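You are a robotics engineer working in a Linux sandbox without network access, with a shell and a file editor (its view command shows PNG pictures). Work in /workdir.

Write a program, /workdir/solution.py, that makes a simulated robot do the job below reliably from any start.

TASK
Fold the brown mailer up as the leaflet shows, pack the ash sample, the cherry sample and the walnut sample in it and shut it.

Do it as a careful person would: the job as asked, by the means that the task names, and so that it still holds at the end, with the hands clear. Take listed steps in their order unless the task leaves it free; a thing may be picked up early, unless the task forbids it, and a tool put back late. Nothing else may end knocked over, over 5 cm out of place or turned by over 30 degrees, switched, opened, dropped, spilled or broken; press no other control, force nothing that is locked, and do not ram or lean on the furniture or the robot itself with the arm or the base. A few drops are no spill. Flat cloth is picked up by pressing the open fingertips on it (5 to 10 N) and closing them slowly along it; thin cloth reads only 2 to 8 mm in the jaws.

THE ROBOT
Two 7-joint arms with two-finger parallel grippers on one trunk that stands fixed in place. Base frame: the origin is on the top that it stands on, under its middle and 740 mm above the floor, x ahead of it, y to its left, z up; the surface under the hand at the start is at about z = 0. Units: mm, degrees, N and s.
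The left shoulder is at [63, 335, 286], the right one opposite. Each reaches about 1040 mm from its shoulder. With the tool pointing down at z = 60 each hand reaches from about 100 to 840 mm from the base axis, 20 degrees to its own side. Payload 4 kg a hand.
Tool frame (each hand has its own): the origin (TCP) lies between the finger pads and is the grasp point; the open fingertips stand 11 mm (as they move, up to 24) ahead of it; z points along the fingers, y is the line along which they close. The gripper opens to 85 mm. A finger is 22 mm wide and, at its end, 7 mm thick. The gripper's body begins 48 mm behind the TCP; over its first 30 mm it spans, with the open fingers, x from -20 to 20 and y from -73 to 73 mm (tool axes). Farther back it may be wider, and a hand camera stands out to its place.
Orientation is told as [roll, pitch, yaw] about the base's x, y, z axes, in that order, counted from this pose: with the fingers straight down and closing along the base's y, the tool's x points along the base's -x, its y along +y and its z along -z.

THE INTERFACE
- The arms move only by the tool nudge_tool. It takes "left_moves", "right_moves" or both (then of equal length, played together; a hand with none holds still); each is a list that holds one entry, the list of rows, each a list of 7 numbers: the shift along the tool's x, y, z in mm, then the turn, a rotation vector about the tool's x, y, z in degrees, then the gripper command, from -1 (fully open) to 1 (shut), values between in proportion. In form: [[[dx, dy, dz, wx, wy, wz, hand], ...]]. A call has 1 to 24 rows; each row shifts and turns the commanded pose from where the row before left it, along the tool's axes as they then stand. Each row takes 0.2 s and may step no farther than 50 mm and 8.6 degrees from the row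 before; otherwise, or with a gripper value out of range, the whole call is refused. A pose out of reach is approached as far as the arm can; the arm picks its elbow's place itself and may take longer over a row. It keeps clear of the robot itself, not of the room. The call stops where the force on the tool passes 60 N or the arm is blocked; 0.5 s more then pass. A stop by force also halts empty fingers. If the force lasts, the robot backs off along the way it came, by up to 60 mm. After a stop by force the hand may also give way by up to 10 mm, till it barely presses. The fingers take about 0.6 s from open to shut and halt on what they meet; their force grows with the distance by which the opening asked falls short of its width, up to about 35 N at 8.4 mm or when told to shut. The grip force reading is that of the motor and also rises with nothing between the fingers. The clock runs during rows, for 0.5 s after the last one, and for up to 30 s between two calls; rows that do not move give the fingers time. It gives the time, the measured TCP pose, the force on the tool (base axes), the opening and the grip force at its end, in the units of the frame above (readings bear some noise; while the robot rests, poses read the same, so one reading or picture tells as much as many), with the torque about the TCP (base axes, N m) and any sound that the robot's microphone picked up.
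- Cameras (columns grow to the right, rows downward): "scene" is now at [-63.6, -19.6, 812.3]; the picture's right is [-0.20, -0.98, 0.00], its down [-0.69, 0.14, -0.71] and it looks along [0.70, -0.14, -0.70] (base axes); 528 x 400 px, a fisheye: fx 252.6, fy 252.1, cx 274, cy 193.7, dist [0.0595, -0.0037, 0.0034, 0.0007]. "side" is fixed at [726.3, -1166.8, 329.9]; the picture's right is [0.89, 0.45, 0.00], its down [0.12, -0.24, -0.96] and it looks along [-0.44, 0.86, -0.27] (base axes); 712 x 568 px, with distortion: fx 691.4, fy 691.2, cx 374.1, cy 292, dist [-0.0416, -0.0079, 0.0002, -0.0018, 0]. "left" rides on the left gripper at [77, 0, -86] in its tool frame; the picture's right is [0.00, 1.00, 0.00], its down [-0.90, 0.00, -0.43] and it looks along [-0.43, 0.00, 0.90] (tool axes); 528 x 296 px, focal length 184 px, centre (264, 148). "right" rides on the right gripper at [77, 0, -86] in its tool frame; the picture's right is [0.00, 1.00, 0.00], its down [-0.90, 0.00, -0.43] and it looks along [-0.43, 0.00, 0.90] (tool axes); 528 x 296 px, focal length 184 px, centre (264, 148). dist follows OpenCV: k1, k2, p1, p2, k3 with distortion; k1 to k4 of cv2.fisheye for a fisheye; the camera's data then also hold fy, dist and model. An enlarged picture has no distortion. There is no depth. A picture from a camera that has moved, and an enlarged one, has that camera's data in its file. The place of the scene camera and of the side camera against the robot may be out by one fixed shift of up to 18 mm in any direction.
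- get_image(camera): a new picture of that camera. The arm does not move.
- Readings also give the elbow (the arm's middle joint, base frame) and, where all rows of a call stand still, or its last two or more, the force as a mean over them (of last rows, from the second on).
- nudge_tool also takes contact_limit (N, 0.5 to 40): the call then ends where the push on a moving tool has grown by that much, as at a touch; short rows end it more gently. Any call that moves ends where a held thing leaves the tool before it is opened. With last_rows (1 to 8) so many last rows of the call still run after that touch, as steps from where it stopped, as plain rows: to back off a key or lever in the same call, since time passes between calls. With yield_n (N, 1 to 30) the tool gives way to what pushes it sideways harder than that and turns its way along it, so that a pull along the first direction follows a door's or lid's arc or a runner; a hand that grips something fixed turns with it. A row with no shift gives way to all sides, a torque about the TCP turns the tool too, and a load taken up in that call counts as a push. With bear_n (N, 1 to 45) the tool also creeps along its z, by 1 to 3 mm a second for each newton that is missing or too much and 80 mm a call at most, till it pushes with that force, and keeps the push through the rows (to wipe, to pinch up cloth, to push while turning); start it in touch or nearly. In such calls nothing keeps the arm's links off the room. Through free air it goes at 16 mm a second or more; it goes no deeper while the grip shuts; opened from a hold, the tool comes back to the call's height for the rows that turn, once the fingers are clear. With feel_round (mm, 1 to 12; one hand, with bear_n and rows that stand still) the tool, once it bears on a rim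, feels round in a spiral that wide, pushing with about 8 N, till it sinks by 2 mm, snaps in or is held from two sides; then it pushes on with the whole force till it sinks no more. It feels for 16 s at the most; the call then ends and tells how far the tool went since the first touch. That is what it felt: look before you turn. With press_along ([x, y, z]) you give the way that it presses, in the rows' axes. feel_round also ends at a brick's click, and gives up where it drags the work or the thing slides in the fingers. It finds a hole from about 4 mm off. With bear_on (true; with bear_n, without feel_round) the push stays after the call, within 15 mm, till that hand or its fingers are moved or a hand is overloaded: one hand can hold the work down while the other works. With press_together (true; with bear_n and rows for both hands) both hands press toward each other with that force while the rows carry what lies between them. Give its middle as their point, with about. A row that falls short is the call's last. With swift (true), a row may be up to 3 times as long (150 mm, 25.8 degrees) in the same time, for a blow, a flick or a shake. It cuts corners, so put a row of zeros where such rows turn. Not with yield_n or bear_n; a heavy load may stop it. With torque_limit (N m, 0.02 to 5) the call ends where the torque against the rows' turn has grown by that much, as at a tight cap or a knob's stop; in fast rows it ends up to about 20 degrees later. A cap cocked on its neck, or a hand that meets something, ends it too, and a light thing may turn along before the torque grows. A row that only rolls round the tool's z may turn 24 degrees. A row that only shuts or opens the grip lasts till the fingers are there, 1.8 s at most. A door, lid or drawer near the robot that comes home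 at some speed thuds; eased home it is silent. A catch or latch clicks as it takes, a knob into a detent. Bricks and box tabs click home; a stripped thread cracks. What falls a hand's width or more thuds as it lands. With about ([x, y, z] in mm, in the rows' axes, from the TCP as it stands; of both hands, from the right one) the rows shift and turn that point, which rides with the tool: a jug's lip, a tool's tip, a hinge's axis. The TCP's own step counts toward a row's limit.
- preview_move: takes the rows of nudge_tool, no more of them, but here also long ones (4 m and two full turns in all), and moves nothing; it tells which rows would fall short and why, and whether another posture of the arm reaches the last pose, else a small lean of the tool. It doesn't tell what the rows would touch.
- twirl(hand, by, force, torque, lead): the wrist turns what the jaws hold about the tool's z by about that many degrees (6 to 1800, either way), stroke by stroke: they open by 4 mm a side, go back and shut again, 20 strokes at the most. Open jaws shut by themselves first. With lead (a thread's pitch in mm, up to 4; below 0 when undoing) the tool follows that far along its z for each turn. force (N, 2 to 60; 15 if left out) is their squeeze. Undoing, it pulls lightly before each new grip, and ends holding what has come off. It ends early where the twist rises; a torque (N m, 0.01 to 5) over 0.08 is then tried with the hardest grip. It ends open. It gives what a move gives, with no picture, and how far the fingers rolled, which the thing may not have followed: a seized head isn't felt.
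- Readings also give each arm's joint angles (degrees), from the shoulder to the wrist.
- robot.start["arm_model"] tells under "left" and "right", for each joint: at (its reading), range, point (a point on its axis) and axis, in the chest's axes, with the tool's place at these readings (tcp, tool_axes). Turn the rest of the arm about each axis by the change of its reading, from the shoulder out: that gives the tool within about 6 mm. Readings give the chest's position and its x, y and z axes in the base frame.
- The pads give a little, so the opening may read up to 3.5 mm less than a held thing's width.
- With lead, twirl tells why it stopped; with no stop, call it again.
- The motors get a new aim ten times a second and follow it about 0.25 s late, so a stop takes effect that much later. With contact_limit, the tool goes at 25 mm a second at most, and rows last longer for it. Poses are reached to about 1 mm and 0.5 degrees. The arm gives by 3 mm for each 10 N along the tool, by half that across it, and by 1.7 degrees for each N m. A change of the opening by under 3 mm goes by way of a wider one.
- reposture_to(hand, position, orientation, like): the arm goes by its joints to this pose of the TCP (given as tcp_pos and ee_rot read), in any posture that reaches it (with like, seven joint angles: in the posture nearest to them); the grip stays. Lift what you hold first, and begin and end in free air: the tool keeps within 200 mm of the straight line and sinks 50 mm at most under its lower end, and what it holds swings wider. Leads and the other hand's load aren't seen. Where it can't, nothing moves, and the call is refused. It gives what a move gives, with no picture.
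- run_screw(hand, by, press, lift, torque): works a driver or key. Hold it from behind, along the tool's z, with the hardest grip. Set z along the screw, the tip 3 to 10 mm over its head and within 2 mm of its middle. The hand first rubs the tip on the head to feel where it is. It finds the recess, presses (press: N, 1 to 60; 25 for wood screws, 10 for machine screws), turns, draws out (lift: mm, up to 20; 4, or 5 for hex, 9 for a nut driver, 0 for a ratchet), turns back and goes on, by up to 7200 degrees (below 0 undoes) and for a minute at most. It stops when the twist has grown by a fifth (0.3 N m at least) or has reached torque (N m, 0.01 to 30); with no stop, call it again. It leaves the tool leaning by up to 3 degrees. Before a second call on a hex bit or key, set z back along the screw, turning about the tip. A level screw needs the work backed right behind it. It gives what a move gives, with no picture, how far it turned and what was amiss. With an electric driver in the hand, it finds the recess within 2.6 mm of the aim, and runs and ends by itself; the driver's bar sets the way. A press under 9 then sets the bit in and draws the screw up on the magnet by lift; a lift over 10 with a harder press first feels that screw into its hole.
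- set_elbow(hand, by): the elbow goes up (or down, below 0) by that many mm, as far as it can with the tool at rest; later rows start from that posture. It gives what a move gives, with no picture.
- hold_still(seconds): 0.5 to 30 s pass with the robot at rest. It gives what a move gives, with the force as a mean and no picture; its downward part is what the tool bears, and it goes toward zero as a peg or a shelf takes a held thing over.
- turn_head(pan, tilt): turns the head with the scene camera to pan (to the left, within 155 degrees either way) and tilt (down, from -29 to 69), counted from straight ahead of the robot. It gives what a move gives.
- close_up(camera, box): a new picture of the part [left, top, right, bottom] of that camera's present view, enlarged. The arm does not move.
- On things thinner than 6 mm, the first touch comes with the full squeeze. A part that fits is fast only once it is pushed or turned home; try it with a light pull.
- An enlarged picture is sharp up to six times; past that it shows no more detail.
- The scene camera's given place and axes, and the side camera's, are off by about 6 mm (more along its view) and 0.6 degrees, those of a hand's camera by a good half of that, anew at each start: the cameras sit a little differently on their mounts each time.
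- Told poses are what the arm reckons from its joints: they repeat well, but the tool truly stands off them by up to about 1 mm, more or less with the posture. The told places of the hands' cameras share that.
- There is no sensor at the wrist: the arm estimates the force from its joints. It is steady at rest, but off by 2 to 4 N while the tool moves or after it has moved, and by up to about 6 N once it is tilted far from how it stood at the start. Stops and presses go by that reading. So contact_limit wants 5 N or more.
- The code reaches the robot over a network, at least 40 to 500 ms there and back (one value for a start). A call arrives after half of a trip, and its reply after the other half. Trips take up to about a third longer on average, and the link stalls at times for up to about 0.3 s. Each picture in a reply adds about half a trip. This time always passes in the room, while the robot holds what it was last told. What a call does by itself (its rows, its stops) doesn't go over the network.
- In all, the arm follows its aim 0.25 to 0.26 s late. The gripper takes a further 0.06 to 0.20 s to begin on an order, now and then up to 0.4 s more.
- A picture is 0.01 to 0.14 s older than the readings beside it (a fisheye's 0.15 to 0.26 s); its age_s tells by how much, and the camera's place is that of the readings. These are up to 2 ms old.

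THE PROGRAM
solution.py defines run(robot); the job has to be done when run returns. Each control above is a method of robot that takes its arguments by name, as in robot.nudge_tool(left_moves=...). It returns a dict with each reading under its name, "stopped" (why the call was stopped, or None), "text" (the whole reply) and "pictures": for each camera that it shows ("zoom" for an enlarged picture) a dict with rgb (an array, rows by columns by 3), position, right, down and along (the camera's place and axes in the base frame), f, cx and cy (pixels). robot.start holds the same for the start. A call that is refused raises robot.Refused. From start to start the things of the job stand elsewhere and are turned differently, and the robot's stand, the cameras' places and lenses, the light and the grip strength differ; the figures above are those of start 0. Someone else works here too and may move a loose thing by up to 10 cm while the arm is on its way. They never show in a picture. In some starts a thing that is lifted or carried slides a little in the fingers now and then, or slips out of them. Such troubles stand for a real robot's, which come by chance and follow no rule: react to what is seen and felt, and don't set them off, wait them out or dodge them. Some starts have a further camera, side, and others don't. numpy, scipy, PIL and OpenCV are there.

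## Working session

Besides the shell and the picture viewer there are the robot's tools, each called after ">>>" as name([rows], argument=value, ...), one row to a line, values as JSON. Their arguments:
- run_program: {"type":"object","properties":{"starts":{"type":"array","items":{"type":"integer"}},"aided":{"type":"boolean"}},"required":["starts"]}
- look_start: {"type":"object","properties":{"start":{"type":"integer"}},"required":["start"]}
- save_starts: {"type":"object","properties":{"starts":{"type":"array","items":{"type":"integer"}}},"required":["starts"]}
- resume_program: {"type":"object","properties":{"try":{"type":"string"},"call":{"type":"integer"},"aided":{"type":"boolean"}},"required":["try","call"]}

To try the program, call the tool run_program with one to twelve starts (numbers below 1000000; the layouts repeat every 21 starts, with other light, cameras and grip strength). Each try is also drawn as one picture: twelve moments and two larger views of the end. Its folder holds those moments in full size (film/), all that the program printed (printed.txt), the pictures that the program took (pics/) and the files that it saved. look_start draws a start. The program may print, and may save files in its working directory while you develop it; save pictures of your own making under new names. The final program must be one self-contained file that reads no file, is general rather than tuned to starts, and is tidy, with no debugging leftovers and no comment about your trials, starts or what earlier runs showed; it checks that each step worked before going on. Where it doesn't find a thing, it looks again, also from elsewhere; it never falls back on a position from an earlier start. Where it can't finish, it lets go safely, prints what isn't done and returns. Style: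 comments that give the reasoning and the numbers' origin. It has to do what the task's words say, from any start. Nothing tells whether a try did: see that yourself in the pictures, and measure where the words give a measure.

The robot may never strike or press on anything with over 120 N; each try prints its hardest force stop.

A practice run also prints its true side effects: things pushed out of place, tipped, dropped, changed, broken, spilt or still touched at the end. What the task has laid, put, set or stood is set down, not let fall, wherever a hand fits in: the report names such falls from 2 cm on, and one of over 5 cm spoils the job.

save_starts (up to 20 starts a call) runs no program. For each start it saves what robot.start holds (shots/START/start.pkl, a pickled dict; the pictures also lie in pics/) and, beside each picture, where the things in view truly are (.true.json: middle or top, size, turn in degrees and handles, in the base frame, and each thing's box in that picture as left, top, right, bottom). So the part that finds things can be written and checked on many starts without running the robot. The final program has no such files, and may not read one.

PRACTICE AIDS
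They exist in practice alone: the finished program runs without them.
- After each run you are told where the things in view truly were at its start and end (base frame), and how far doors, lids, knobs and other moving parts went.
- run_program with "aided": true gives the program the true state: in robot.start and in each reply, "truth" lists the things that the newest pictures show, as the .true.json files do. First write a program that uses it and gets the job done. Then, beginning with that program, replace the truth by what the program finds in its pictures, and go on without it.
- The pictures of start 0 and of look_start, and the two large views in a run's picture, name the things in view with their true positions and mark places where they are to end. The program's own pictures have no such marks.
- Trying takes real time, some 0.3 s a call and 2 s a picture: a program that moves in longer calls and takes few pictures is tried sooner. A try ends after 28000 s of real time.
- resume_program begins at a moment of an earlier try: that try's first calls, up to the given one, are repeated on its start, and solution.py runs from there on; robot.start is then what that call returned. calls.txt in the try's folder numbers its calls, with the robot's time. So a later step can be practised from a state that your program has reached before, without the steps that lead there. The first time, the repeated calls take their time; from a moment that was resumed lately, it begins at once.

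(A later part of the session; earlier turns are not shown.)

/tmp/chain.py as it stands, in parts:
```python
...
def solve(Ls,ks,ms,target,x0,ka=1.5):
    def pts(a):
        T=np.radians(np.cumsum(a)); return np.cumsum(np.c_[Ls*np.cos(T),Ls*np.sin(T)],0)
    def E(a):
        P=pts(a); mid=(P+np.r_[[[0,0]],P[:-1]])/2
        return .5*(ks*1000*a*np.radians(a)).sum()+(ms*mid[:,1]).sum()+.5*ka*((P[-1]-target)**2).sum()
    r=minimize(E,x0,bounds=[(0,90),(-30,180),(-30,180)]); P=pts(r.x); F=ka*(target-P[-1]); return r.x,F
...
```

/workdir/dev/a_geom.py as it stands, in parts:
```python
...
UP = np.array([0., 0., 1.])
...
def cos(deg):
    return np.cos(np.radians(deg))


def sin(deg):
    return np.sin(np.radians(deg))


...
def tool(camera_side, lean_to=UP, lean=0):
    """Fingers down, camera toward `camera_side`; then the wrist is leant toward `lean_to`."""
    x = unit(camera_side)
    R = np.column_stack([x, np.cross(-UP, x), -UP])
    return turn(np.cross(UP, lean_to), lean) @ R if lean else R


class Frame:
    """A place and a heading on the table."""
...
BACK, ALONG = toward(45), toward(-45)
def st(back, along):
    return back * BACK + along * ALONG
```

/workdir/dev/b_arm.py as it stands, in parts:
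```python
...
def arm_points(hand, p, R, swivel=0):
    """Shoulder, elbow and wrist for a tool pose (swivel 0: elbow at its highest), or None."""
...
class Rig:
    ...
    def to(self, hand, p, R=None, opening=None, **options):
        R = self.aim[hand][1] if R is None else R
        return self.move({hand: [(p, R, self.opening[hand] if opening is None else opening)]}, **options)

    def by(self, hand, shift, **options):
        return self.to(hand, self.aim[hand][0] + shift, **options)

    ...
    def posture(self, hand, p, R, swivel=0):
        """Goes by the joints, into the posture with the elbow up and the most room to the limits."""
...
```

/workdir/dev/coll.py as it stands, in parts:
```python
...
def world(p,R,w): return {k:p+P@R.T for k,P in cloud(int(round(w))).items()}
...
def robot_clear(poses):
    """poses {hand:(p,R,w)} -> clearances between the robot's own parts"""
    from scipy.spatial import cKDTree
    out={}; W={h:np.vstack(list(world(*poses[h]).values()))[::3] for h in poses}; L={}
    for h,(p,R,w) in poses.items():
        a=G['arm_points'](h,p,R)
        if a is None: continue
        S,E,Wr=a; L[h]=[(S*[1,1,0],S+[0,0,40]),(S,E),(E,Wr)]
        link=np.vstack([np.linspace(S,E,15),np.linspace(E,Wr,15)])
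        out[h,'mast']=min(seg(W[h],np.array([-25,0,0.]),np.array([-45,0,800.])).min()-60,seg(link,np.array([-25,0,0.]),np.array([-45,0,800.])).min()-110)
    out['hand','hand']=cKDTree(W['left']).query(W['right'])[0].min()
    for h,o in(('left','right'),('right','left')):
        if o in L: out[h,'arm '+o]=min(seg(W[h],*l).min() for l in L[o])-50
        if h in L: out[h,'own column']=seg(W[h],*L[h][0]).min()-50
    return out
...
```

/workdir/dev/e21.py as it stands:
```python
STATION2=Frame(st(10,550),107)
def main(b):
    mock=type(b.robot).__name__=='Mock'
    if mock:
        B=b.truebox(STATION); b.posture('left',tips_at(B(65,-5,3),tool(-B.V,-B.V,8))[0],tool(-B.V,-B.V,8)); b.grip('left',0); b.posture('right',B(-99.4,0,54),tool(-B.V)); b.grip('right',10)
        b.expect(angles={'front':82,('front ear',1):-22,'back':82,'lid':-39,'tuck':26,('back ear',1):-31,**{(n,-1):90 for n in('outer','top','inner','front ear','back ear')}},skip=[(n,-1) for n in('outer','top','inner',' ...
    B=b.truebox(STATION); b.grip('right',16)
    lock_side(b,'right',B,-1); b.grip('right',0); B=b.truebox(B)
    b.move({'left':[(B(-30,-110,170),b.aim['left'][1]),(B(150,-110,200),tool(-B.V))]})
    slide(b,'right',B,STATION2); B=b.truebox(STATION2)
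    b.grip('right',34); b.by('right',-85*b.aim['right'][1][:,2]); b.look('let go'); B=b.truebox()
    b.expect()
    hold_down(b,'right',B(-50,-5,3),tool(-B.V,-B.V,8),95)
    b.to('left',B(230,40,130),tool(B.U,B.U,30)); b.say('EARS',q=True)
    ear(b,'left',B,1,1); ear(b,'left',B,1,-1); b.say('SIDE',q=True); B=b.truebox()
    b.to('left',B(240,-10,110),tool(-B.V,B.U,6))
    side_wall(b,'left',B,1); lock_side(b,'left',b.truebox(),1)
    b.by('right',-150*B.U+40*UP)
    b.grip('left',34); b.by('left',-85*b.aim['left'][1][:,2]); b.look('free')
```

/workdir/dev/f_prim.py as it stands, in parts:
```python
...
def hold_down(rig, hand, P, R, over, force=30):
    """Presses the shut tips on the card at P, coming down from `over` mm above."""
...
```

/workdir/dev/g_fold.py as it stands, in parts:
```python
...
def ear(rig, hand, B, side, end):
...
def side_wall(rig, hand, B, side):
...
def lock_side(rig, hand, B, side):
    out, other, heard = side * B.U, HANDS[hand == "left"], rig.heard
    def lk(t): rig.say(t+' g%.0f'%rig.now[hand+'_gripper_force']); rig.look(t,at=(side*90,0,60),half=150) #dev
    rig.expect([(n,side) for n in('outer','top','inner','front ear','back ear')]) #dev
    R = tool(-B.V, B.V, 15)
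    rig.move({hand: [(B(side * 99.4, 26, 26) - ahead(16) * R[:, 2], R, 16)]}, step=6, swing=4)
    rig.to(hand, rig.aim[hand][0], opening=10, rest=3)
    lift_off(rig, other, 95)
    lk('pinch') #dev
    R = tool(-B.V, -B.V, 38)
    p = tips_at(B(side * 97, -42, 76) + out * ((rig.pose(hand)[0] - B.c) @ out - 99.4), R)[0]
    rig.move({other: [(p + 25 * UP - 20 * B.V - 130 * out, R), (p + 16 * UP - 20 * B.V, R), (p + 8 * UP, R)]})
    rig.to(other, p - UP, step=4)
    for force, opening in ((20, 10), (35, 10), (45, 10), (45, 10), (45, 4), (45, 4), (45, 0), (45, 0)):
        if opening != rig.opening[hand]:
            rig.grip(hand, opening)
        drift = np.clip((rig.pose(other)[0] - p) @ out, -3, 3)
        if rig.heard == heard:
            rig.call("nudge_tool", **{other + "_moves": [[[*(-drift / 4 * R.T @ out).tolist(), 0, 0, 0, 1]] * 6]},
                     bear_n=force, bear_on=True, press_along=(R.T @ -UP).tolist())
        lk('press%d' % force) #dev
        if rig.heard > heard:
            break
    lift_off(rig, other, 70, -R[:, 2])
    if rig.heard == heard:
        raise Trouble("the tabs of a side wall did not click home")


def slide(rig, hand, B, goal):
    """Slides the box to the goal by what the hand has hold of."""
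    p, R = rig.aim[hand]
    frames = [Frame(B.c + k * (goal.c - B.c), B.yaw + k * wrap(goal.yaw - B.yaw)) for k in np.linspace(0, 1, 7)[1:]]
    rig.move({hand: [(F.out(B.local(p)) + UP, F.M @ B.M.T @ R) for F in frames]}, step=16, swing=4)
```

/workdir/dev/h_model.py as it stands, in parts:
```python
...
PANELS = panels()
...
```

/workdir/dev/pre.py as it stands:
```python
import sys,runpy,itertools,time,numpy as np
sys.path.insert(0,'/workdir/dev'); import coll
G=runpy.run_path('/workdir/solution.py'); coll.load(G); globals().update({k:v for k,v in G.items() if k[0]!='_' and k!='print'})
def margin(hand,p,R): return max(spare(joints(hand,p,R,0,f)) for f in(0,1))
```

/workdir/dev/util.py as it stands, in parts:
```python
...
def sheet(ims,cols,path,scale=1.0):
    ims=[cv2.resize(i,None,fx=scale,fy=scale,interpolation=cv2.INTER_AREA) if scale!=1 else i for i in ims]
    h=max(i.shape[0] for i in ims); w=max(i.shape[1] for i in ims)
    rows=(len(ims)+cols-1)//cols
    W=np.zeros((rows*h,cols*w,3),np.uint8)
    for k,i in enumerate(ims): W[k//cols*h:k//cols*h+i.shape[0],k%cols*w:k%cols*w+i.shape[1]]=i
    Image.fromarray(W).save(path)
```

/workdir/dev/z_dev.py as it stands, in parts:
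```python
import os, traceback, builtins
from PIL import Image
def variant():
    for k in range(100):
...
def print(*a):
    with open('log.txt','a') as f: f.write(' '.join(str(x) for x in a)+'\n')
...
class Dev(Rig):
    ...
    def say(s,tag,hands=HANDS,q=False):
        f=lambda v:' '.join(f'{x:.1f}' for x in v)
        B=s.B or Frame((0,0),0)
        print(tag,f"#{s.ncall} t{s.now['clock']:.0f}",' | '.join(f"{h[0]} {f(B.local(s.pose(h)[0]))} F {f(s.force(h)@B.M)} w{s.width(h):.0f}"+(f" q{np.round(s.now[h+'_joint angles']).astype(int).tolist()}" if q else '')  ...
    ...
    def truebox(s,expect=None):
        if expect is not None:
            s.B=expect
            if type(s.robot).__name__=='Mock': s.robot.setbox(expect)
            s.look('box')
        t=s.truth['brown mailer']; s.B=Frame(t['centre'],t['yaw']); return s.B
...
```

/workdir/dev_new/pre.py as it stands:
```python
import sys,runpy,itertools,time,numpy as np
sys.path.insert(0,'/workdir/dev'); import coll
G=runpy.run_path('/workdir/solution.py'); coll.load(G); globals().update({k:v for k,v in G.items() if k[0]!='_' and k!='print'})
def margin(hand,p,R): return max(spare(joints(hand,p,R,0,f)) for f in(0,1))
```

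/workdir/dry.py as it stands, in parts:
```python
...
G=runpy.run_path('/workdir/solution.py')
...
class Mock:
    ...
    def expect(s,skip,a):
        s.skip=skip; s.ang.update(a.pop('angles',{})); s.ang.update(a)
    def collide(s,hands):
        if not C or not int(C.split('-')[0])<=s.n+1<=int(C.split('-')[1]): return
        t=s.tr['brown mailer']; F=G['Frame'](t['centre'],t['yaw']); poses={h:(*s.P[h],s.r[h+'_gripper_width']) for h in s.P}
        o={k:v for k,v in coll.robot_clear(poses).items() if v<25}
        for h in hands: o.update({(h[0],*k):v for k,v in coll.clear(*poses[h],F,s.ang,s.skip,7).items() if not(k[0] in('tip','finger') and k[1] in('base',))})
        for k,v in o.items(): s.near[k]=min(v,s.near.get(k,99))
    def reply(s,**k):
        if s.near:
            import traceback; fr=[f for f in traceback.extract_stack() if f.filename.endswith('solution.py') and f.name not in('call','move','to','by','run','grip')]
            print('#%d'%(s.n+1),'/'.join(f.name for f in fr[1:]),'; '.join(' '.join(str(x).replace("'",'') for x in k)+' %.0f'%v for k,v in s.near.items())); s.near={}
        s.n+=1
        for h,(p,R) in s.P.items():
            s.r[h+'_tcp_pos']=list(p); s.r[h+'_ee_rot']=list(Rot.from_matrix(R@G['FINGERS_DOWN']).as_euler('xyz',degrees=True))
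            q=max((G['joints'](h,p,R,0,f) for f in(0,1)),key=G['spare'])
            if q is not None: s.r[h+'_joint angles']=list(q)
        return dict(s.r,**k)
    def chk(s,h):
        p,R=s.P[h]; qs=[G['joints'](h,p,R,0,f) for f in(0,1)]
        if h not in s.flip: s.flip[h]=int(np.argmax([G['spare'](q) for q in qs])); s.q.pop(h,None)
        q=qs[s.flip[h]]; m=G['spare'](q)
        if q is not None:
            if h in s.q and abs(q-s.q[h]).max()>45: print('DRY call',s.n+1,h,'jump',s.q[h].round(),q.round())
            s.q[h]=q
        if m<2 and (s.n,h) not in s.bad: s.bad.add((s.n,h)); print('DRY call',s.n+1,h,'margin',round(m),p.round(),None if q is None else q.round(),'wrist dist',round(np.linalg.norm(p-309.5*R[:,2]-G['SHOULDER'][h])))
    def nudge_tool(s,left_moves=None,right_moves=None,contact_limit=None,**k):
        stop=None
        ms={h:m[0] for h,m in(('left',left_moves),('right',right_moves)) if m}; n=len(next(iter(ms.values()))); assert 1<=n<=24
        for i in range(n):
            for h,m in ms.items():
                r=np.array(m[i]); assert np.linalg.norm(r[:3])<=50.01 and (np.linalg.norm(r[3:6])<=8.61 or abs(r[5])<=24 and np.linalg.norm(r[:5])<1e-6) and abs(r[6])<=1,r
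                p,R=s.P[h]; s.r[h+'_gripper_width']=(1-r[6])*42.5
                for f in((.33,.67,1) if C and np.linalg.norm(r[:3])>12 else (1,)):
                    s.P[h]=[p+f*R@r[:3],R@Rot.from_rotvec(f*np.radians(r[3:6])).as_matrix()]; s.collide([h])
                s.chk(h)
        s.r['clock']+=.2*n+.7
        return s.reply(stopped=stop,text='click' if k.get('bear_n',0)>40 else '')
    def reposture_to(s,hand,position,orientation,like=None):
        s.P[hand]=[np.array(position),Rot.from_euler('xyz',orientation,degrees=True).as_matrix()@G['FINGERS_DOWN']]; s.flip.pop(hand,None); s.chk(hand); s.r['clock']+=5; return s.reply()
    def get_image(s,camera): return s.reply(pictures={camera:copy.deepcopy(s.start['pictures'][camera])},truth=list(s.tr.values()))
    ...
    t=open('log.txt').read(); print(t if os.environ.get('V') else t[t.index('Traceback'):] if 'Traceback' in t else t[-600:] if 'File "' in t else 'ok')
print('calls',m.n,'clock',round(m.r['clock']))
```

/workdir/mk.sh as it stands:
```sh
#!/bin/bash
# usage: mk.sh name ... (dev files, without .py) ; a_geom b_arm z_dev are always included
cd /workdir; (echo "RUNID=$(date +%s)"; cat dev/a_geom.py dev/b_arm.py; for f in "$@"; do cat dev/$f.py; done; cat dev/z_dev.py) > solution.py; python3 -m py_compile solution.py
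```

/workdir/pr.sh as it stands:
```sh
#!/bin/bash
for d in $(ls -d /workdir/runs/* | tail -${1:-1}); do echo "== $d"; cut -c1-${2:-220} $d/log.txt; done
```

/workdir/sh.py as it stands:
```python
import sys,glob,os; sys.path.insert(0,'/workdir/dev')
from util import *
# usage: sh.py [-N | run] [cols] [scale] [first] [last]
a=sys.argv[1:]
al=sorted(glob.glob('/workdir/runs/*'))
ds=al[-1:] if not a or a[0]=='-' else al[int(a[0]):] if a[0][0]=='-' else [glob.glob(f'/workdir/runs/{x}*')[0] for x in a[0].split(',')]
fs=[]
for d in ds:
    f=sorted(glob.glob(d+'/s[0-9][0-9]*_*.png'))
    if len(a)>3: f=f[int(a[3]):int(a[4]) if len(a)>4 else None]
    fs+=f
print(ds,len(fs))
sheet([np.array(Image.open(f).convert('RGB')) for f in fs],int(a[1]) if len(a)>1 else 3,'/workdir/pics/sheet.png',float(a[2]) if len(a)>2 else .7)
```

```bash
cd /workdir && python3 - <<'E'
s=open('dev/e21.py').read()
s=s.replace("hold_down(b,'right',B(-50,-5,3),tool(-B.V,-B.V,8),95)","b.to('right',B(-70,0,135),tool(-B.U,-B.V,8)); hold_down(b,'right',B(-55,0,3),tool(-B.U,-B.V,8),95)")
s=s.replace("b.by('right',-150*B.U+40*UP)","b.to('right',B(-150,-40,170),tool(-B.V))")
s=s.replace("ear(b,'left',B,1,1); ear","ear(b,'left',B,1,1); b.say('q',q=True); ear").replace("side_wall(b,'left',B,1); lock_side(b,'left',b.truebox(),1)","side_wall(b,'left',B,1); b.say('LOCK',q=True); lock_side(b,'left',b.truebox(),1); b.say('q',q=True)")
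s=s.replace("    slide(b,'right',B,STATION2)","    b.expect(list(PANELS)); slide(b,'right',B,STATION2)")
open('dev/e21.py','w').write(s)
s=open('dev/g_fold.py').read()
s=s.replace("R = tool(-B.V, -B.V, 38)","R = tool(-B.V, -B.V, 38 - 3 * side)")
open('dev/g_fold.py','w').write(s)
E
./mk.sh c_blank h_model d_steer f_prim g_fold e21 && C=25-160 timeout 550 python3 dry.py 17 1 | grep -v jump | cut -c1-260
```

```text
#33 hold_down r link front 4
#34 hold_down r link front 4
#45 ear l cam leaflet 1; l link leaflet 10
#47 ear l cam leaflet 5; l link leaflet 16
DRY call 49 left margin 0 [ 374. -255.   42.] [  61.   51.   -0.  106. -175.   21.   64.] wrist dist 449
#49 ear/sweep l link (back ear, 1) 7
DRY call 53 left margin -1 [ 378. -272.   40.] [ 63.  52.  -0. 102. 176.  16.  88.] wrist dist 471
#53 ear l link (back ear, 1) 6
#65 side_wall hand hand 22
#67 side_wall hand hand 22
#71 side_wall l tip (front ear, 1) 3; l tip (back ear, 1) 3
#73 side_wall l tip (front ear, 1) 3; l tip (back ear, 1) 3; l finger (front ear, 1) 5; l finger (back ear, 1) 5
#75 side_wall l tip (front ear, 1) 3; l finger (front ear, 1) 3; l tip (back ear, 1) 3; l finger (back ear, 1) 3
#81 lock_side left arm right 10; hand hand 17
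#82 lock_side hand hand 19; left arm right 17
#83 lock_side hand hand 22; left arm right 17
#85 lock_side hand hand 22; left arm right 17
#87 lock_side hand hand 22; left arm right 17
#89 lock_side/lift_off hand hand 23; left arm right 18
#90 lock_side/lift_off left arm right 18
#91  left arm right 22
#93  left arm right 19
ok
calls 94 clock 133
```

```bash
cd /workdir && sed -i "s/st(10,550),107/st(-8,542),107/; s/tool(-B.U,-B.V,8)/tool(-B.U)/g" dev/e21.py && ./mk.sh c_blank h_model d_steer f_prim g_fold e21 && C=25-160 timeout 550 python3 dry.py 17 1 | grep -v jump | cut -c1-260
```

```text
DRY call 49 left margin 2 [ 357. -250.   43.] [  62.   50.   -0.  109. -173.   22.   49.] wrist dist 438
#49 ear/sweep l link (back ear, 1) 7
DRY call 53 left margin 1 [ 358. -275.   40.] [ 65.  51.  -0. 104. 174.  19.  85.] wrist dist 461
#53 ear l link (back ear, 1) 6
#65 side_wall hand hand 22
#67 side_wall hand hand 22
#71 side_wall l tip (front ear, 1) 3; l tip (back ear, 1) 3
#73 side_wall l tip (front ear, 1) 3; l tip (back ear, 1) 3; l finger (front ear, 1) 5; l finger (back ear, 1) 5
#75 side_wall l tip (front ear, 1) 3; l finger (front ear, 1) 3; l tip (back ear, 1) 3; l finger (back ear, 1) 3
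#81 lock_side left arm right 2; hand hand 17
#82 lock_side hand hand 19; left arm right 9
#83 lock_side hand hand 22; left arm right 9
#85 lock_side hand hand 22; left arm right 9
#87 lock_side hand hand 22; left arm right 9
#89 lock_side/lift_off hand hand 23; left arm right 10
#90 lock_side/lift_off left arm right 11
#91  left arm right 14
#93  left arm right 5
ok
calls 94 clock 133
```

>>> resume_program(try="037_start17", call=107, aided=true)

```text
start 17: the program ran to its end; ended at 306 s after 45 calls; force stops 0; side effects: sample box is still touched; picture: runs/040_start17/film.png
truly, at the start (base frame, mm): brown mailer middle [282.0, -366.0, 2.0], turned -170.0 degrees; ash sample middle [453.0, -730.0, 8.0], turned 83.0 degrees; brown mailer inside top [282.0, -370.0, 3.0], turned -170.0 degrees; cherry sample middle [518.0, -658.0, 8.0], turned 145.0 degrees; walnut sample middle [663.0, -526.0, 8.0], turned -173.0 degrees; leaflet middle [531.0, -78.0, 133.0], turned -41.0 degrees; brown mailer left lid wing middle [432.0, -532.0, 2.0], turned to 0.0 degrees (shut 90.0, open 0.0); brown mailer left front ear middle [390.0, -249.0, 2.0], turned to -0.0 degrees (shut 90.0, open 0.0); brown mailer lid middle [316.0, -553.0, 2.0], turned to 0.0 degrees (shut 90.0, open 0.0); brown mailer left back ear middle [424.0, -436.0, 2.0], turned to 0.0 degrees (shut 90.0, open 0.0); brown mailer tuck flap middle [333.0, -642.0, 2.0], turned to -0.0 degrees (shut 90.0, open 0.0); brown mailer back wall middle [299.0, -460.0, 2.0], turned to -0.0 degrees (shut 90.0, open 0.0); brown mailer front wall middle [264.0, -272.0, 2.0], turned to 0.0 degrees (shut 90.0, open 0.0); brown mailer left outer wall middle [417.0, -341.0, 2.0], turned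 to 0.0 degrees (shut 90.0, open 0.0); brown mailer right lid wing middle [200.0, -575.0, 2.0], turned to 0.0 degrees (shut 90.0, open 0.0); brown mailer left wall top middle [455.0, -334.0, 2.0], turned to 0.0 degrees (shut 90.0, open 0.0)
truly, at the end (base frame, mm): brown mailer middle [379.0, -389.0, 2.0], turned 107.0 degrees; ash sample middle [453.0, -730.0, 8.0], turned 83.0 degrees; brown mailer inside top [375.0, -390.0, 3.0], turned 107.0 degrees; cherry sample middle [518.0, -658.0, 8.0], turned 145.0 degrees; walnut sample middle [663.0, -526.0, 8.0], turned -173.0 degrees; brown mailer left inner wall middle [408.0, -481.0, 38.0], turned to 98.3 degrees (shut 90.0, open 0.0); brown mailer left outer wall middle [410.0, -488.0, 36.0], turned to 89.6 degrees (shut 90.0, open 0.0); brown mailer left front ear middle [445.0, -473.0, 37.0], turned to 89.5 degrees (shut 90.0, open 0.0); brown mailer right inner wall middle [316.0, -185.0, 3.0], turned to 0.3 degrees (shut 90.0, open 0.0); brown mailer left back ear middle [373.0, -496.0, 38.0], turned to 89.5 degrees (shut 90.0, open 0.0); brown mailer left wall top middle [409.0, -485.0, 71.0], turned to 81.0 degrees (shut 90.0, open 0.0); brown mailer right wall top middle [327.0, -221.0, 2.0], turned to 0.4 degrees (shut 90.0, open 0.0); brown mailer front wall middle [441.0, -370.0, 36.0], turned to 83.8 degrees (shut 90.0, open 0.0); brown mailer back wall middle [317.0, -408.0, 36.0], turned to 83.8 degrees (shut 90.0, open 0.0); brown mailer right outer wall middle [338.0, -257.0, 2.0], turned to 0.5 degrees (shut 90.0, open 0.0); brown mailer right front ear middle [414.0, -247.0, 33.0], turned to -22.0 degrees (shut 90.0, open 0.0)
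truly, parts that move: brown mailer left lid wing turns from 90 (shut) to 0 (open) degrees: 0 at the start, 0 to 0 on the way, 0 at the end; brown mailer left front ear turns from 90 (shut) to 0 (open) degrees: -0 at the start, -0 to 90 on the way, 89.5 at the end; brown mailer lid turns from 90 (shut) to 0 (open) degrees: 0 at the start, -49.6 to 0 on the way, -44.9 at the end; brown mailer left back ear turns from 90 (shut) to 0 (open) degrees: 0 at the start, 0 to 90 on the way, 89.5 at the end; brown mailer tuck flap turns from 90 (shut) to 0 (open) degrees: -0 at the start, -0 to 26 on the way, 26 at the end; brown mailer back wall turns from 90 (shut) to 0 (open) degrees: -0 at the start, -0 to 83.8 on the way, 83.8 at the end; brown mailer front wall turns from 90 (shut) to 0 (open) degrees: 0 at the start, 0 to 83.8 on the way, 83.8 at the end; brown mailer left outer wall turns from 90 (shut) to 0 (open) degrees: 0 at the start, 0 to 90.4 on the way, 89.6 at the end
```

```bash
cd /workdir && ./pr.sh 1; python3 sh.py - 5 .45
```

```text
== /workdir/runs/040_start17
  > box Ltop=53 Linn=123 Lout=90 Lfroear=90 Lbacear=90 fro=82 Rfroear=-22 bac=81 Rbacear=-30 | box -5 6 2 yaw 1 tilt 0
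pinch g3 #7 t241 l 67.1 -11.2 103.7 F -2.0 -1.6 -0.6 w0 | r -100.4 32.2 45.4 F -0.7 0.2 1.1 w12
  > pinch Ltop=56 Linn=120 Lout=90 Lfroear=90 Lbacear=90 fro=82 Rfroear=-22 bac=82 Rbacear=-30 | box -1 2 2 yaw 0 tilt 0
press20 g3 #11 t247 l -99.9 -57.6 99.8 F 0.8 -4.0 19.0 w0 | r -100.7 32.3 45.3 F -2.0 0.9 1.4 w11
  > press20 Ltop=58 Linn=119 Lout=90 Lfroear=90 Lbacear=90 fro=82 Rfroear=-22? bac=82 Rbacear=-30? lid=-40 tuc=26 | box -1 2 3 yaw 0 tilt 1
press35 g2 #13 t250 l -101.1 -57.4 98.7 F 2.5 -7.3 34.0 w0 | r -101.6 32.5 45.4 F -3.5 2.0 1.6 w11
  > press35 Ltop=66 Linn=113 Lout=90 Lfroear=90 Lbacear=90 fro=83 Rfroear=-22? bac=83 Rbacear=-30? lid=-40 tuc=26 | box -0 1 6 yaw 0 tilt 2
press45 g2 #15 t253 l -99.5 -57.3 98.5 F -1.4 -1.9 3.2 w0 | r -100.9 32.2 45.8 F -0.6 0.5 1.5 w11
  > press45 Ltop=73 Linn=107 Lout=90 Lfroear=90 Lbacear=90 fro=83 Rfroear=-22? bac=83 Rbacear=-30? lid=-40 tuc=26 | box -0 1 3 yaw -1 tilt 1
   SOUND heard: click, click
press45 g5 #17 t255 l -105.5 -56.8 97.0 F 3.7 -8.0 38.6 w0 | r -103.8 33.0 45.4 F -4.2 1.2 1.6 w13
  > press45 Ltop=81 Linn=100 Lout=90 Lfroear=90 Lbacear=90 fro=84 Rfroear=-22? bac=84 Rbacear=-30? lid=-40 tuc=26 | box -1 -0 12 yaw -2 tilt 6
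  > box Ltop=82 Linn=98 Lout=90 Lfroear=90 Lbacear=90 fro=84 Rfroear=-22? bac=84 Rbacear=-30? lid=-45 tuc=26 | box -0 1 6 yaw 0 tilt 1
  > box Ltop=82 Linn=98 Lout=90 Lfroear=90 Lbacear=90 fro=84 Rfroear=-22? bac=84 Rbacear=-30? lid=-45 tuc=26? | box 0 -2 7 yaw 0 tilt 1
  > let go Ltop=81 Linn=98 Lout=90 Lfroear=90 Lbacear=90 fro=84 Rfroear=-22? bac=84 Rbacear=-30? lid=-45 tuc=26 | box -1 1 2 yaw 0 tilt 0
EARS #34 t279 l 230.4 39.4 132.0 F -1.5 -0.2 0.8 w0 q[69, 30, 5, 113, -40, 10, -134] | r -55.9 -1.8 25.9 F 2.5 5.2 29.3 w0 q[-14, 35, 7, 124, -11, 22, -43]
  > behind Ltop=81 Linn=98 Lout=90 Lfroear=90 Lbacear=90 fro=84 Rfroear=-22? bac=84 Rbacear=34 lid=-45? tuc=26? | box -0 -1 2 yaw 0 tilt 0
short 1.5 #39 t290 l 76.9 23.7 38.3 F -1.3 -2.0 1.6 w0
short -1.2 #40 t291 l 75.6 25.2 38.7 F -0.9 -2.0 1.6 w0
  > ear Ltop=81 Linn=98 Lout=90 Lfroear=90 Lbacear=90 fro=84 Rfroear=-22 bac=84 Rbacear=154 lid=-45? tuc=26? | box -0 -1 2 yaw 0 tilt 0
  > free Ltop=81 Linn=98 Lout=90 Lfroear=90 Lbacear=90 fro=84 Rfroear=-22? bac=84 Rbacear=92 lid=-45? tuc=26? | box -0 -1 2 yaw 0 tilt 0
q #44 t304 l 222.4 26.2 63.9 F -3.6 0.7 1.0 w0 q[27, 52, -39, 120, -3, -20, -133] | r -56.3 -2.3 26.0 F 1.6 4.2 30.1 w0 q[-14, 35, 7, 124, -11, 22, -43]
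Traceback (most recent call last):
  File "solution.py", line 772, in run
    try: main(Dev(robot))
         ~~~~^^^^^^^^^^^^
  File "solution.py", line 703, in main
    ear(b,'left',B,1,1); b.say('q',q=True); ear(b,'left',B,1,-1); b.say('SIDE',q=True); B=b.truebox()
                                            ~~~^^^^^^^^^^^^^^^^^
  File "solution.py", line 604, in ear
    rig.move({hand: [outside(fork(-47, 56), 75, 30), outside(fork(-47, 56), 40), fork(-47, 56)]})
    ~~~~~~~~^^^^^^^^^^^^^^^^^^^^^^^^^^^^^^^^^^^^^^^^^^^^^^^^^^^^^^^^^^^^^^^^^^^^^^^^^^^^^^^^^^^^^
  File "solution.py", line 202, in move
    raise Trouble("the %s hand stopped short: %s" % (" and ".join(ways), reply["stopped"] or "out of reach"))
<run_path>.Trouble: the left hand stopped short: stopped in row 3 (left hand): the arm was blocked (upper arm on something outside); the commanded pose is now the measured one

['/workdir/runs/040_start17'] 12
```

View /workdir/pics/sheet.png

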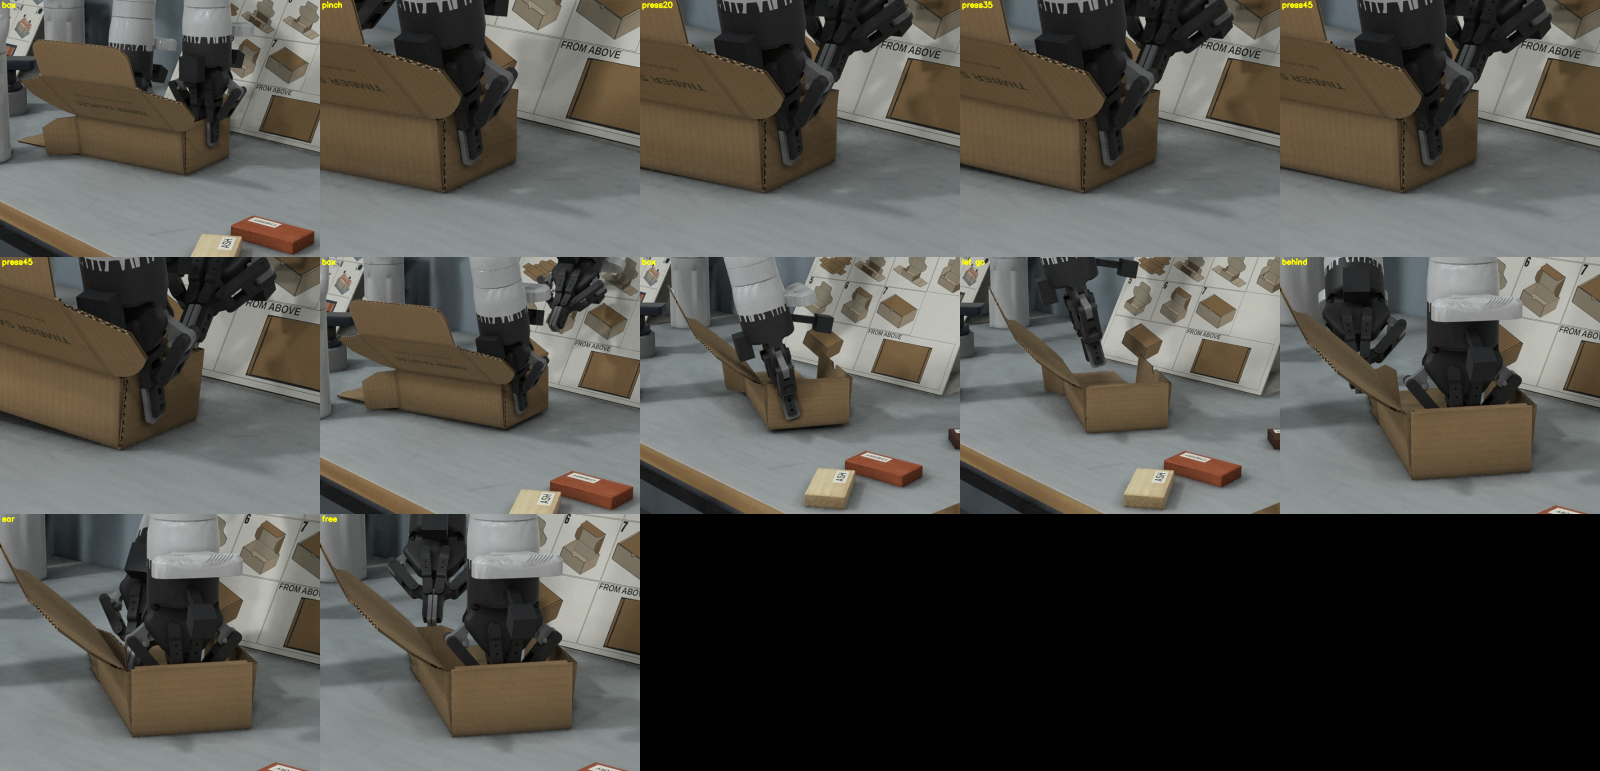

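```bash
cd /workdir
tail -8 runs/040_start17/calls.txt | cut -c1-300; ls runs/040_start17/film; python3 - <<'E'
import sys; sys.path.insert(0,'/workdir/dev')
from util import *
import glob
sheet([np.array(Image.open(sorted(glob.glob('/workdir/runs/040_start17/film/*'))[k]).convert('RGB')) for k in(-2,-1)]+[np.array(Image.open(f'/workdir/shots/{s}/pics/000_{c}.png').convert('RGB')) for s,c in((17,'side'),(17,'scene'))],2,'/workdir/pics/sheet.png',1)
E
```

```text
145 286.2 s close_up
146 290.3 s nudge_tool
147 291.4 s nudge_tool
148 301.0 s hold_still
149 301.1 s close_up
150 303.9 s nudge_tool
151 304.0 s close_up
152 305.5 s nudge_tool
00_233s.png
01_233s.png
02_245s.png
03_245s.png
04_259s.png
05_259s.png
06_273s.png
07_273s.png
08_290s.png
09_290s.png
10_306s.png
11_306s.png
```

View /workdir/pics/sheet.png

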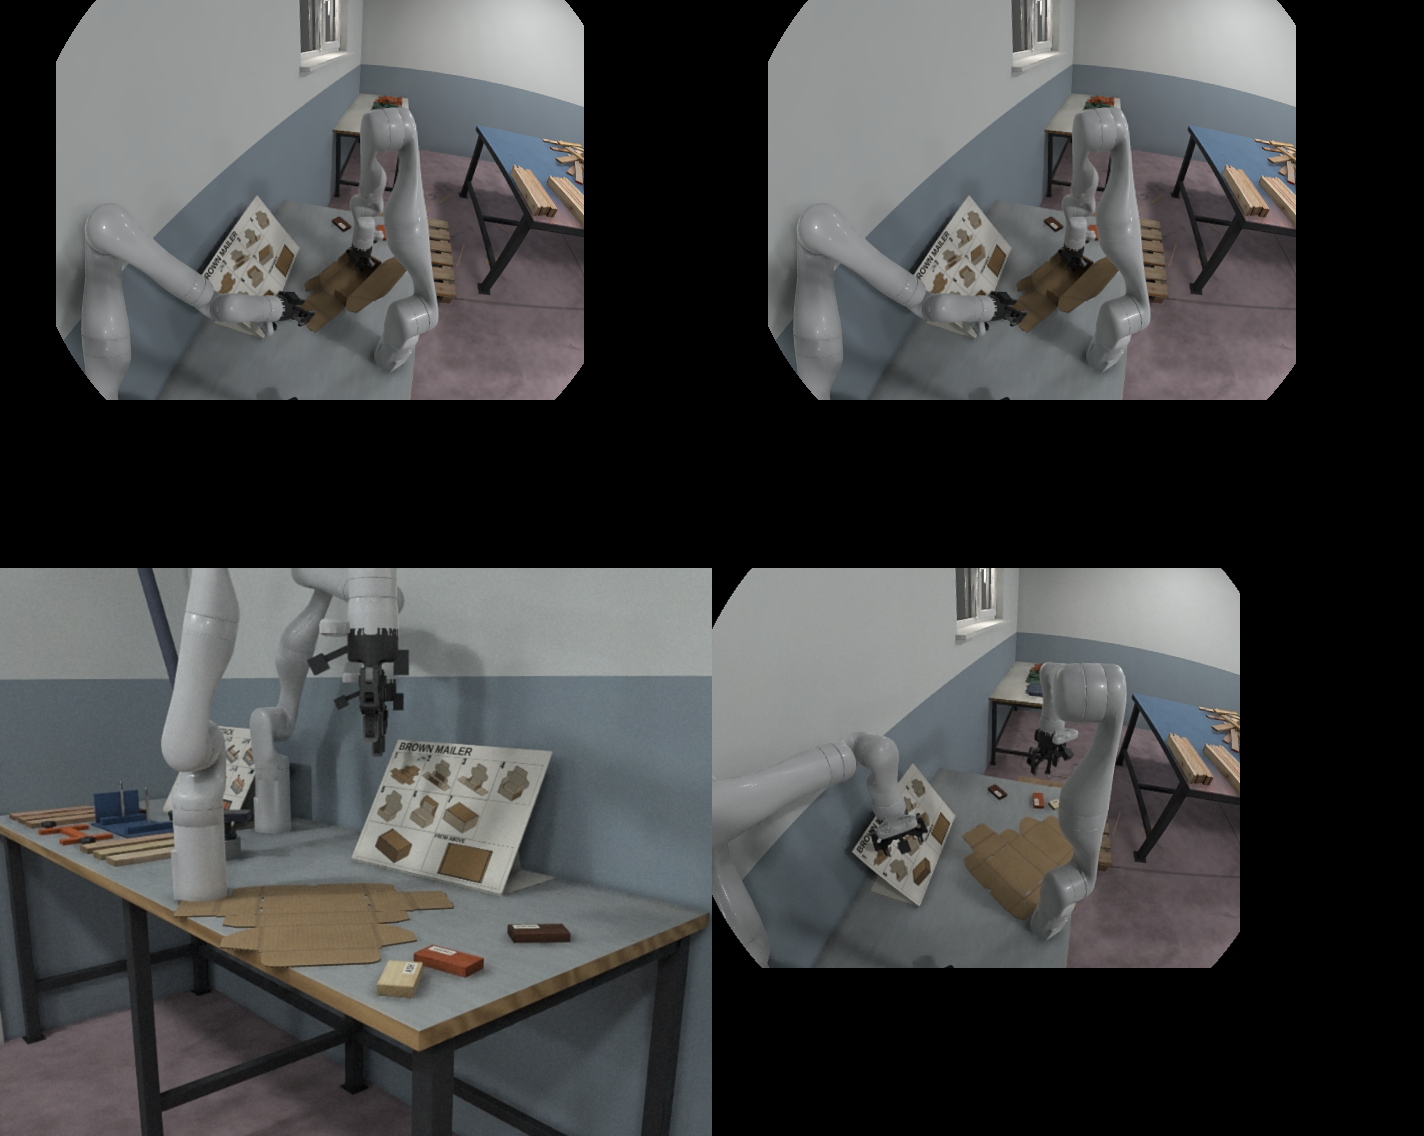

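```bash
cd /workdir && python3 - <<'E'
s=open('dry.py').read()
i=s.index("    def chk(s,h):"); j=s.index("    def nudge_tool")
s=s[:i]+'''    def chk(s,h,like=None):
        p,R=s.P[h]
        if like is not None: s.q[h]=np.array(like,float)
        if h not in s.q: s.q[h]=np.array(s.start[h+'_joint angles'],float)
        q,err=coll.ik(h,s.q[h],p,R); s.q[h]=q; m=G['spare'](q); coll.Q[h]=q
        E=coll.fk(h,q)[2][1]; e=E@G['BACK']; s.emax=max(getattr(s,'emax',0),e)
        if (m<2 or err>1 or e>335) and (s.n,h) not in s.bad: s.bad.add((s.n,h)); print('DRY call',s.n+1,h,'margin',round(m),'err',round(err),'elbow s',round(e),p.round(),q.round(),'wrist dist',round(np.linalg.norm(p-309.5*R[:,2]-G['SHOULDER'][h])))
'''+s[j:]
s=s.replace("""            q=max((G['joints'](h,p,R,0,f) for f in(0,1)),key=G['spare'])
            if q is not None: s.r[h+'_joint angles']=list(q)
""","""            if h in s.q: s.r[h+'_joint angles']=list(s.q[h]); s.r[h+'_elbow']=list(coll.fk(h,s.q[h])[2][1])
""").replace("s.flip.pop(hand,None); s.chk(hand)","s.chk(hand,like)").replace("'clock',round(m.r['clock']))","'clock',round(m.r['clock']),'elbow s max',round(getattr(m,'emax',0)))")
open('dry.py','w').write(s)
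s=open('dev/coll.py').read()
s=s.replace("a=G['arm_points'](h,p,R)","a=fk(h,Q[h])[2] if h in Q else G['arm_points'](h,p,R)")
s+='''
Q={}
def fk(h,q):
    a=np.radians(q*G['SENSE'][h]); M=np.eye(3); P=G['SHOULDER'][h].copy(); pts=[P]; ax=[]
    Rz=lambda t:np.array([[np.cos(t),-np.sin(t),0],[np.sin(t),np.cos(t),0],[0,0,1]]); Ry=lambda t:np.array([[np.cos(t),0,np.sin(t)],[0,1,0],[-np.sin(t),0,np.cos(t)]])
    for k,L in enumerate((G['UPPER_ARM'],G['FOREARM'],G['WRIST_TO_TCP'])):
        ax.append((P,M[:,2])); M=M@Rz(a[2*k]); ax.append((P,M[:,1])); M=M@Ry(a[2*k+1]); P=P+L*M[:,2]; pts.append(P)
    ax.append((P,M[:,2])); M=M@Rz(a[6]); R=M@np.diag([-1.,-1,1])
    J=np.array([[*np.cross(w,P-o),*w] for o,w in ax]).T*G['SENSE'][h]
    return P,R,pts[:3],J
def ik(h,q,p,R):
    from scipy.spatial.transform import Rotation as Rot
    q=q.copy(); W=np.array([1e-3]*3+[.3]*3)
    for it in range(40):
        P,M,_,J=fk(h,q); e=np.r_[p-P,Rot.from_matrix(R@M.T).as_rotvec()]*W
        if np.linalg.norm(e)<2e-4: break
        J=J*W[:,None]; free=np.ones(7)
        for _ in range(2):
            Jf=J*free; d=np.degrees(Jf.T@np.linalg.solve(Jf@Jf.T+1e-5*np.eye(6),e)); d*=min(1,2.5/(abs(d).max()+1e-9))
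            hit=(q+d<G['RANGE'][:,0])|(q+d>G['RANGE'][:,1])
            if not hit.any(): break
            free[hit]=0
        q=np.clip(q+d,*G['RANGE'].T)
    return q,np.linalg.norm(e)*1e3
'''
open('dev/coll.py','w').write(s)
E
V=1 timeout 550 python3 dry.py 17 1 | grep -v '^  >' | grep -E "DRY|q\[|calls" | cut -c1-200
```

```text
DRY call 13 left margin 56 err 0 elbow s 371 [ 343. -206.  126.] [ 27.  49. -27.  89. -32.  39. -80.] wrist dist 532
DRY call 14 left margin 51 err 0 elbow s 344 [ 445. -289.  106.] [ 35.  64. -20.  53. -26.  57. -89.] wrist dist 660
DRY call 15 left margin 51 err 0 elbow s 344 [ 445. -289.  100.] [ 35.  65. -20.  53. -26.  57. -89.] wrist dist 660
DRY call 17 left margin 51 err 0 elbow s 344 [ 445. -289.  100.] [ 35.  65. -20.  53. -26.  57. -89.] wrist dist 660
DRY call 19 left margin 51 err 0 elbow s 344 [ 445. -289.  100.] [ 35.  65. -20.  53. -26.  57. -89.] wrist dist 660
DRY call 21 left margin 52 err 0 elbow s 353 [ 453. -274.  118.] [ 33.  63. -20.  54. -26.  59. -89.] wrist dist 658
DRY call 22 left margin 52 err 0 elbow s 360 [ 461. -262.  135.] [ 32.  61. -21.  54. -26.  61. -89.] wrist dist 657
DRY call 25 left margin 59 err 0 elbow s 372 [ 441. -229.  161.] [ 29.  55. -22.  64. -27.  58. -87.] wrist dist 626
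DRY call 40 left margin 33 err 0 elbow s 347 [ 327. -271.   42.] [  33.   57.  -35.  102.    7.   -8. -142.] wrist dist 470
DRY call 43 left margin 43 err 0 elbow s 357 [ 336. -313.   38.] [  33.   65.  -43.   79.   15.   23. -132.] wrist dist 571
DRY call 45 left margin 23 err 0 elbow s 363 [ 326. -171.   63.] [  29.   49.  -32.  122.    2.  -23. -146.] wrist dist 369
DRY call 47 left margin 26 err 0 elbow s 349 [ 389. -166.   49.] [  32.   50.  -26.  118.   -4.  -26. -149.] wrist dist 387
EARS #35 t48 l 230.0 40.0 130.0 F 0.0 0.0 0.0 w0 q[64, 30, -2, 113, -22, 8, -151] | r -55.0 0.0 24.8 F 0.0 0.0 0.0 w0 q[-10, 36, 12, 124, -20, 21, -35]
q #44 t61 l 222.4 18.7 62.8 F 0.0 0.0 0.0 w0 q[29, 49, -34, 122, 5, -21, -144] | r -55.0 0.0 24.8 F 0.0 0.0 0.0 w0 q[-10, 36, 12, 124, -20, 21, -35]
SIDE #54 t78 l 222.3 -20.1 62.8 F 0.0 0.0 0.0 w0 q[57, 43, -4, 124, 4, -32, -122] | r -55.0 0.0 24.8 F 0.0 0.0 0.0 w0 q[-10, 36, 12, 124, -20, 21, -35]
LOCK #75 t111 l 98.6 0.0 55.1 F 0.0 0.0 0.0 w16 q[58, 68, -24, 40, 23, 75, -91] | r -55.0 0.0 24.8 F 0.0 0.0 0.0 w0 q[-10, 36, 12, 124, -20, 21, -35]
q #90 t129 l 99.4 32.2 49.3 F 0.0 0.0 0.0 w10 q[70, 67, -15, 43, 31, 74, -103] | r 97.0 -95.8 157.6 F 0.0 0.0 0.0 w0 q[9, 45, -4, 78, 5, 92, 2]
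calls 94 clock 133 elbow s max 375
```

```bash
cd /workdir && python3 - <<'E'
s=open('dry.py').read()
s=s.replace("""    def collide(s,hands):
""","""    worst={}; k=0
    def collide(s,hands):
        if os.environ.get('R'):
            s.k+=1
            if s.k%3 or s.n<int(os.environ['R']): return
            poses={h:(*s.P[h],s.r[h+'_gripper_width']) for h in s.P}; o=coll.robot_clear(poses)
            for h in hands:
                P=np.vstack(list(coll.world(*poses[h]).values())); P=P[P[:,2]<270]
                if len(P): o[h,'leaflet']=((222+.58*P[:,2]-P@G['BACK'])*.87).min()
                if h in s.q: o[h,'joint']=G['spare'](s.q[h])+20; o[h,'wall']=380-coll.fk(h,s.q[h])[2][1]@G['BACK']-30
            for k,v in o.items():
                if v<s.worst.get(k,(40,))[0]: s.worst[k]=(v,s.n+1)
""").replace("not in s.bad: s.bad.add((s.n,h)); print('DRY call',s.n+1,h,'margin'","not in s.bad and not os.environ.get('R'): s.bad.add((s.n,h)); print('DRY call',s.n+1,h,'margin'")
s+="if m.worst: print('WORST (joint+20, wall-30)','; '.join('%s %.0f #%d'%(' '.join(k),*v) for k,v in m.worst.items()))\n"
open('dry.py','w').write(s)
s=open('dev/e21.py').read()
s=s.replace("STATION2=Frame(st(-8,542),107)","import os\nS2=eval(os.environ.get('S2','(10,560,122)'))\nSTATION2=Frame(st(*S2[:2]),S2[2])")
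s=s.replace("b.to('left',B(230,40,130),tool(B.U,B.U,30))","b.posture('left',B(230,40,130),tool(B.U,B.U,40),SW)")
s=s.replace("def main(b):","SW=float(os.environ.get('SW',0))\ndef main(b):")
open('dev/e21.py','w').write(s)
E
./mk.sh c_blank h_model d_steer f_prim g_fold e21
python3 - <<'E'
exec(open('/workdir/dev/pre.py').read())
B=Frame(st(10,560),122)
for sw in(-15,0,15): print(sw,arm_points('left',B(230,40,130),tool(B.U,B.U,40),sw)[1]@BACK)
E
for c in "(10,560,122)" "(30,570,132)" "(30,590,120)" "(10,560,114)"; do (echo "$c $(S2=$c R=35 timeout 280 python3 dry.py 17 1 | tail -1)") & [ $(jobs -r | wc -l) -ge 2 ] && wait -n; done; wait
```

```text
-15 216.31089677303848
0 152.36394101491598
15 86.147393974657
(10,560,122) WORST (joint+20, wall-30) left joint 20 #40; left mast 5 #49; hand hand 17 #81; left arm right 17 #81
(30,570,132) WORST (joint+20, wall-30) left mast -62 #49; left joint 22 #76; hand hand 17 #81; left arm right 32 #75
(10,560,114) WORST (joint+20, wall-30) left joint 20 #76; left wall -8 #45; left leaflet 32 #45; hand hand 17 #81; left arm right 12 #81
(30,590,120) WORST (joint+20, wall-30) left joint 20 #76; left wall 32 #40; left leaflet 34 #45; hand hand 17 #81; left arm right 29 #81
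```

```bash
cd /workdir && (S2="(25,570,121)" V=1 timeout 280 python3 dry.py 17 1 | grep -E "DRY|q\[" | cut -c1-170 | tail -22) & cd /workdir; S2="(25,570,121)" R=35 timeout 280 python3 dry.py 17 1 | tail -1; wait
```

```text
DRY call 15 left margin 51 err 0 elbow s 344 [ 445. -289.  100.] [ 35.  65. -20.  53. -26.  57. -89.] wrist dist 660
DRY call 17 left margin 51 err 0 elbow s 344 [ 445. -289.  100.] [ 35.  65. -20.  53. -26.  57. -89.] wrist dist 660
DRY call 19 left margin 51 err 0 elbow s 344 [ 445. -289.  100.] [ 35.  65. -20.  53. -26.  57. -89.] wrist dist 660
DRY call 21 left margin 52 err 0 elbow s 353 [ 453. -274.  118.] [ 33.  63. -20.  54. -26.  59. -89.] wrist dist 658
DRY call 22 left margin 52 err 0 elbow s 360 [ 461. -262.  135.] [ 32.  61. -21.  54. -26.  61. -89.] wrist dist 657
DRY call 25 left margin 59 err 0 elbow s 372 [ 441. -229.  161.] [ 29.  55. -22.  64. -27.  58. -87.] wrist dist 626
DRY call 40 left margin 1 err 0 elbow s 295 [ 349. -289.   41.] [ 42.  56. -26. 100. 174.  13.  36.] wrist dist 478
DRY call 43 left margin 1 err 0 elbow s 302 [ 362. -322.   38.] [ 41.  60. -28.  82. 174. -13.  50.] wrist dist 560
DRY call 67 left margin 2 err 0 elbow s 161 [ 332. -238.  163.] [ 71.  38.  10.  84. 173. -39.  89.] wrist dist 551
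DRY call 69 left margin 2 err 0 elbow s 149 [ 303. -190.   73.] [ 73.  41.   6. 120. 173.  20.  87.] wrist dist 377
DRY call 71 left margin 1 err 0 elbow s 144 [ 361. -286.   83.] [ 70.  47.   7. 100. 174.   9.  88.] wrist dist 479
DRY call 73 left margin 1 err 0 elbow s 144 [ 371. -302.   75.] [ 69.  50.   7.  84. 174. -16.  88.] wrist dist 550
DRY call 75 left margin 1 err 0 elbow s 140 [ 372. -304.   64.] [ 66.  62.   6.  49. 174. -62.  88.] wrist dist 671
DRY call 76 left margin 1 err 0 elbow s 125 [ 365. -304.   54.] [ 67.  71.   8.  31. 174. -79.  86.] wrist dist 709
DRY call 77 left margin 1 err 0 elbow s 65 [ 342. -317.   49.] [ 76.  77.  21.  21. 174. -86.  79.] wrist dist 723
DRY call 92 left margin 1 err 0 elbow s 65 [ 342. -317.   49.] [ 76.  77.  21.  21. 174. -86.  79.] wrist dist 723
DRY call 93 left margin 0 err 0 elbow s 66 [ 336. -321.   77.] [ 76.  76.  21.  17. 175. -91.  79.] wrist dist 728
EARS #35 t51 l 230.0 40.0 130.0 F 0.0 0.0 0.0 w0 q[74, 33, 0, 118, 134, 13, 34] | r -55.0 0.0 24.8 F 0.0 0.0 0.0 w0 q[-4, 39, 15, 115, -21, 28, -25]
q #44 t64 l 222.4 18.7 62.8 F 0.0 0.0 0.0 w0 q[43, 48, -30, 122, 162, 31, 37] | r -55.0 0.0 24.8 F 0.0 0.0 0.0 w0 q[-4, 39, 15, 115, -21, 28, -25]
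SIDE #54 t81 l 222.3 -20.1 62.8 F 0.0 0.0 0.0 w0 q[69, 44, -1, 122, 153, 31, 65] | r -55.0 0.0 24.8 F 0.0 0.0 0.0 w0 q[-4, 39, 15, 115, -21, 28, -25]
LOCK #75 t113 l 98.6 -0.0 55.1 F 0.0 0.0 0.0 w16 q[65, 70, 6, 32, 174, -78, 87] | r -55.0 0.0 24.8 F 0.0 0.0 0.0 w0 q[-4, 39, 15, 115, -21, 28, -25]
q #90 t132 l 99.4 32.2 49.3 F 0.0 0.0 0.0 w10 q[76, 77, 21, 21, 174, -86, 79] | r 97.0 -95.8 157.6 F 0.0 0.0 0.0 w0 q[17, 46, 0, 76, 8, 92, 12]
WORST (joint+20, wall-30) left joint 20 #40; left mast 29 #53; hand hand 17 #81; left arm right 22 #81
```

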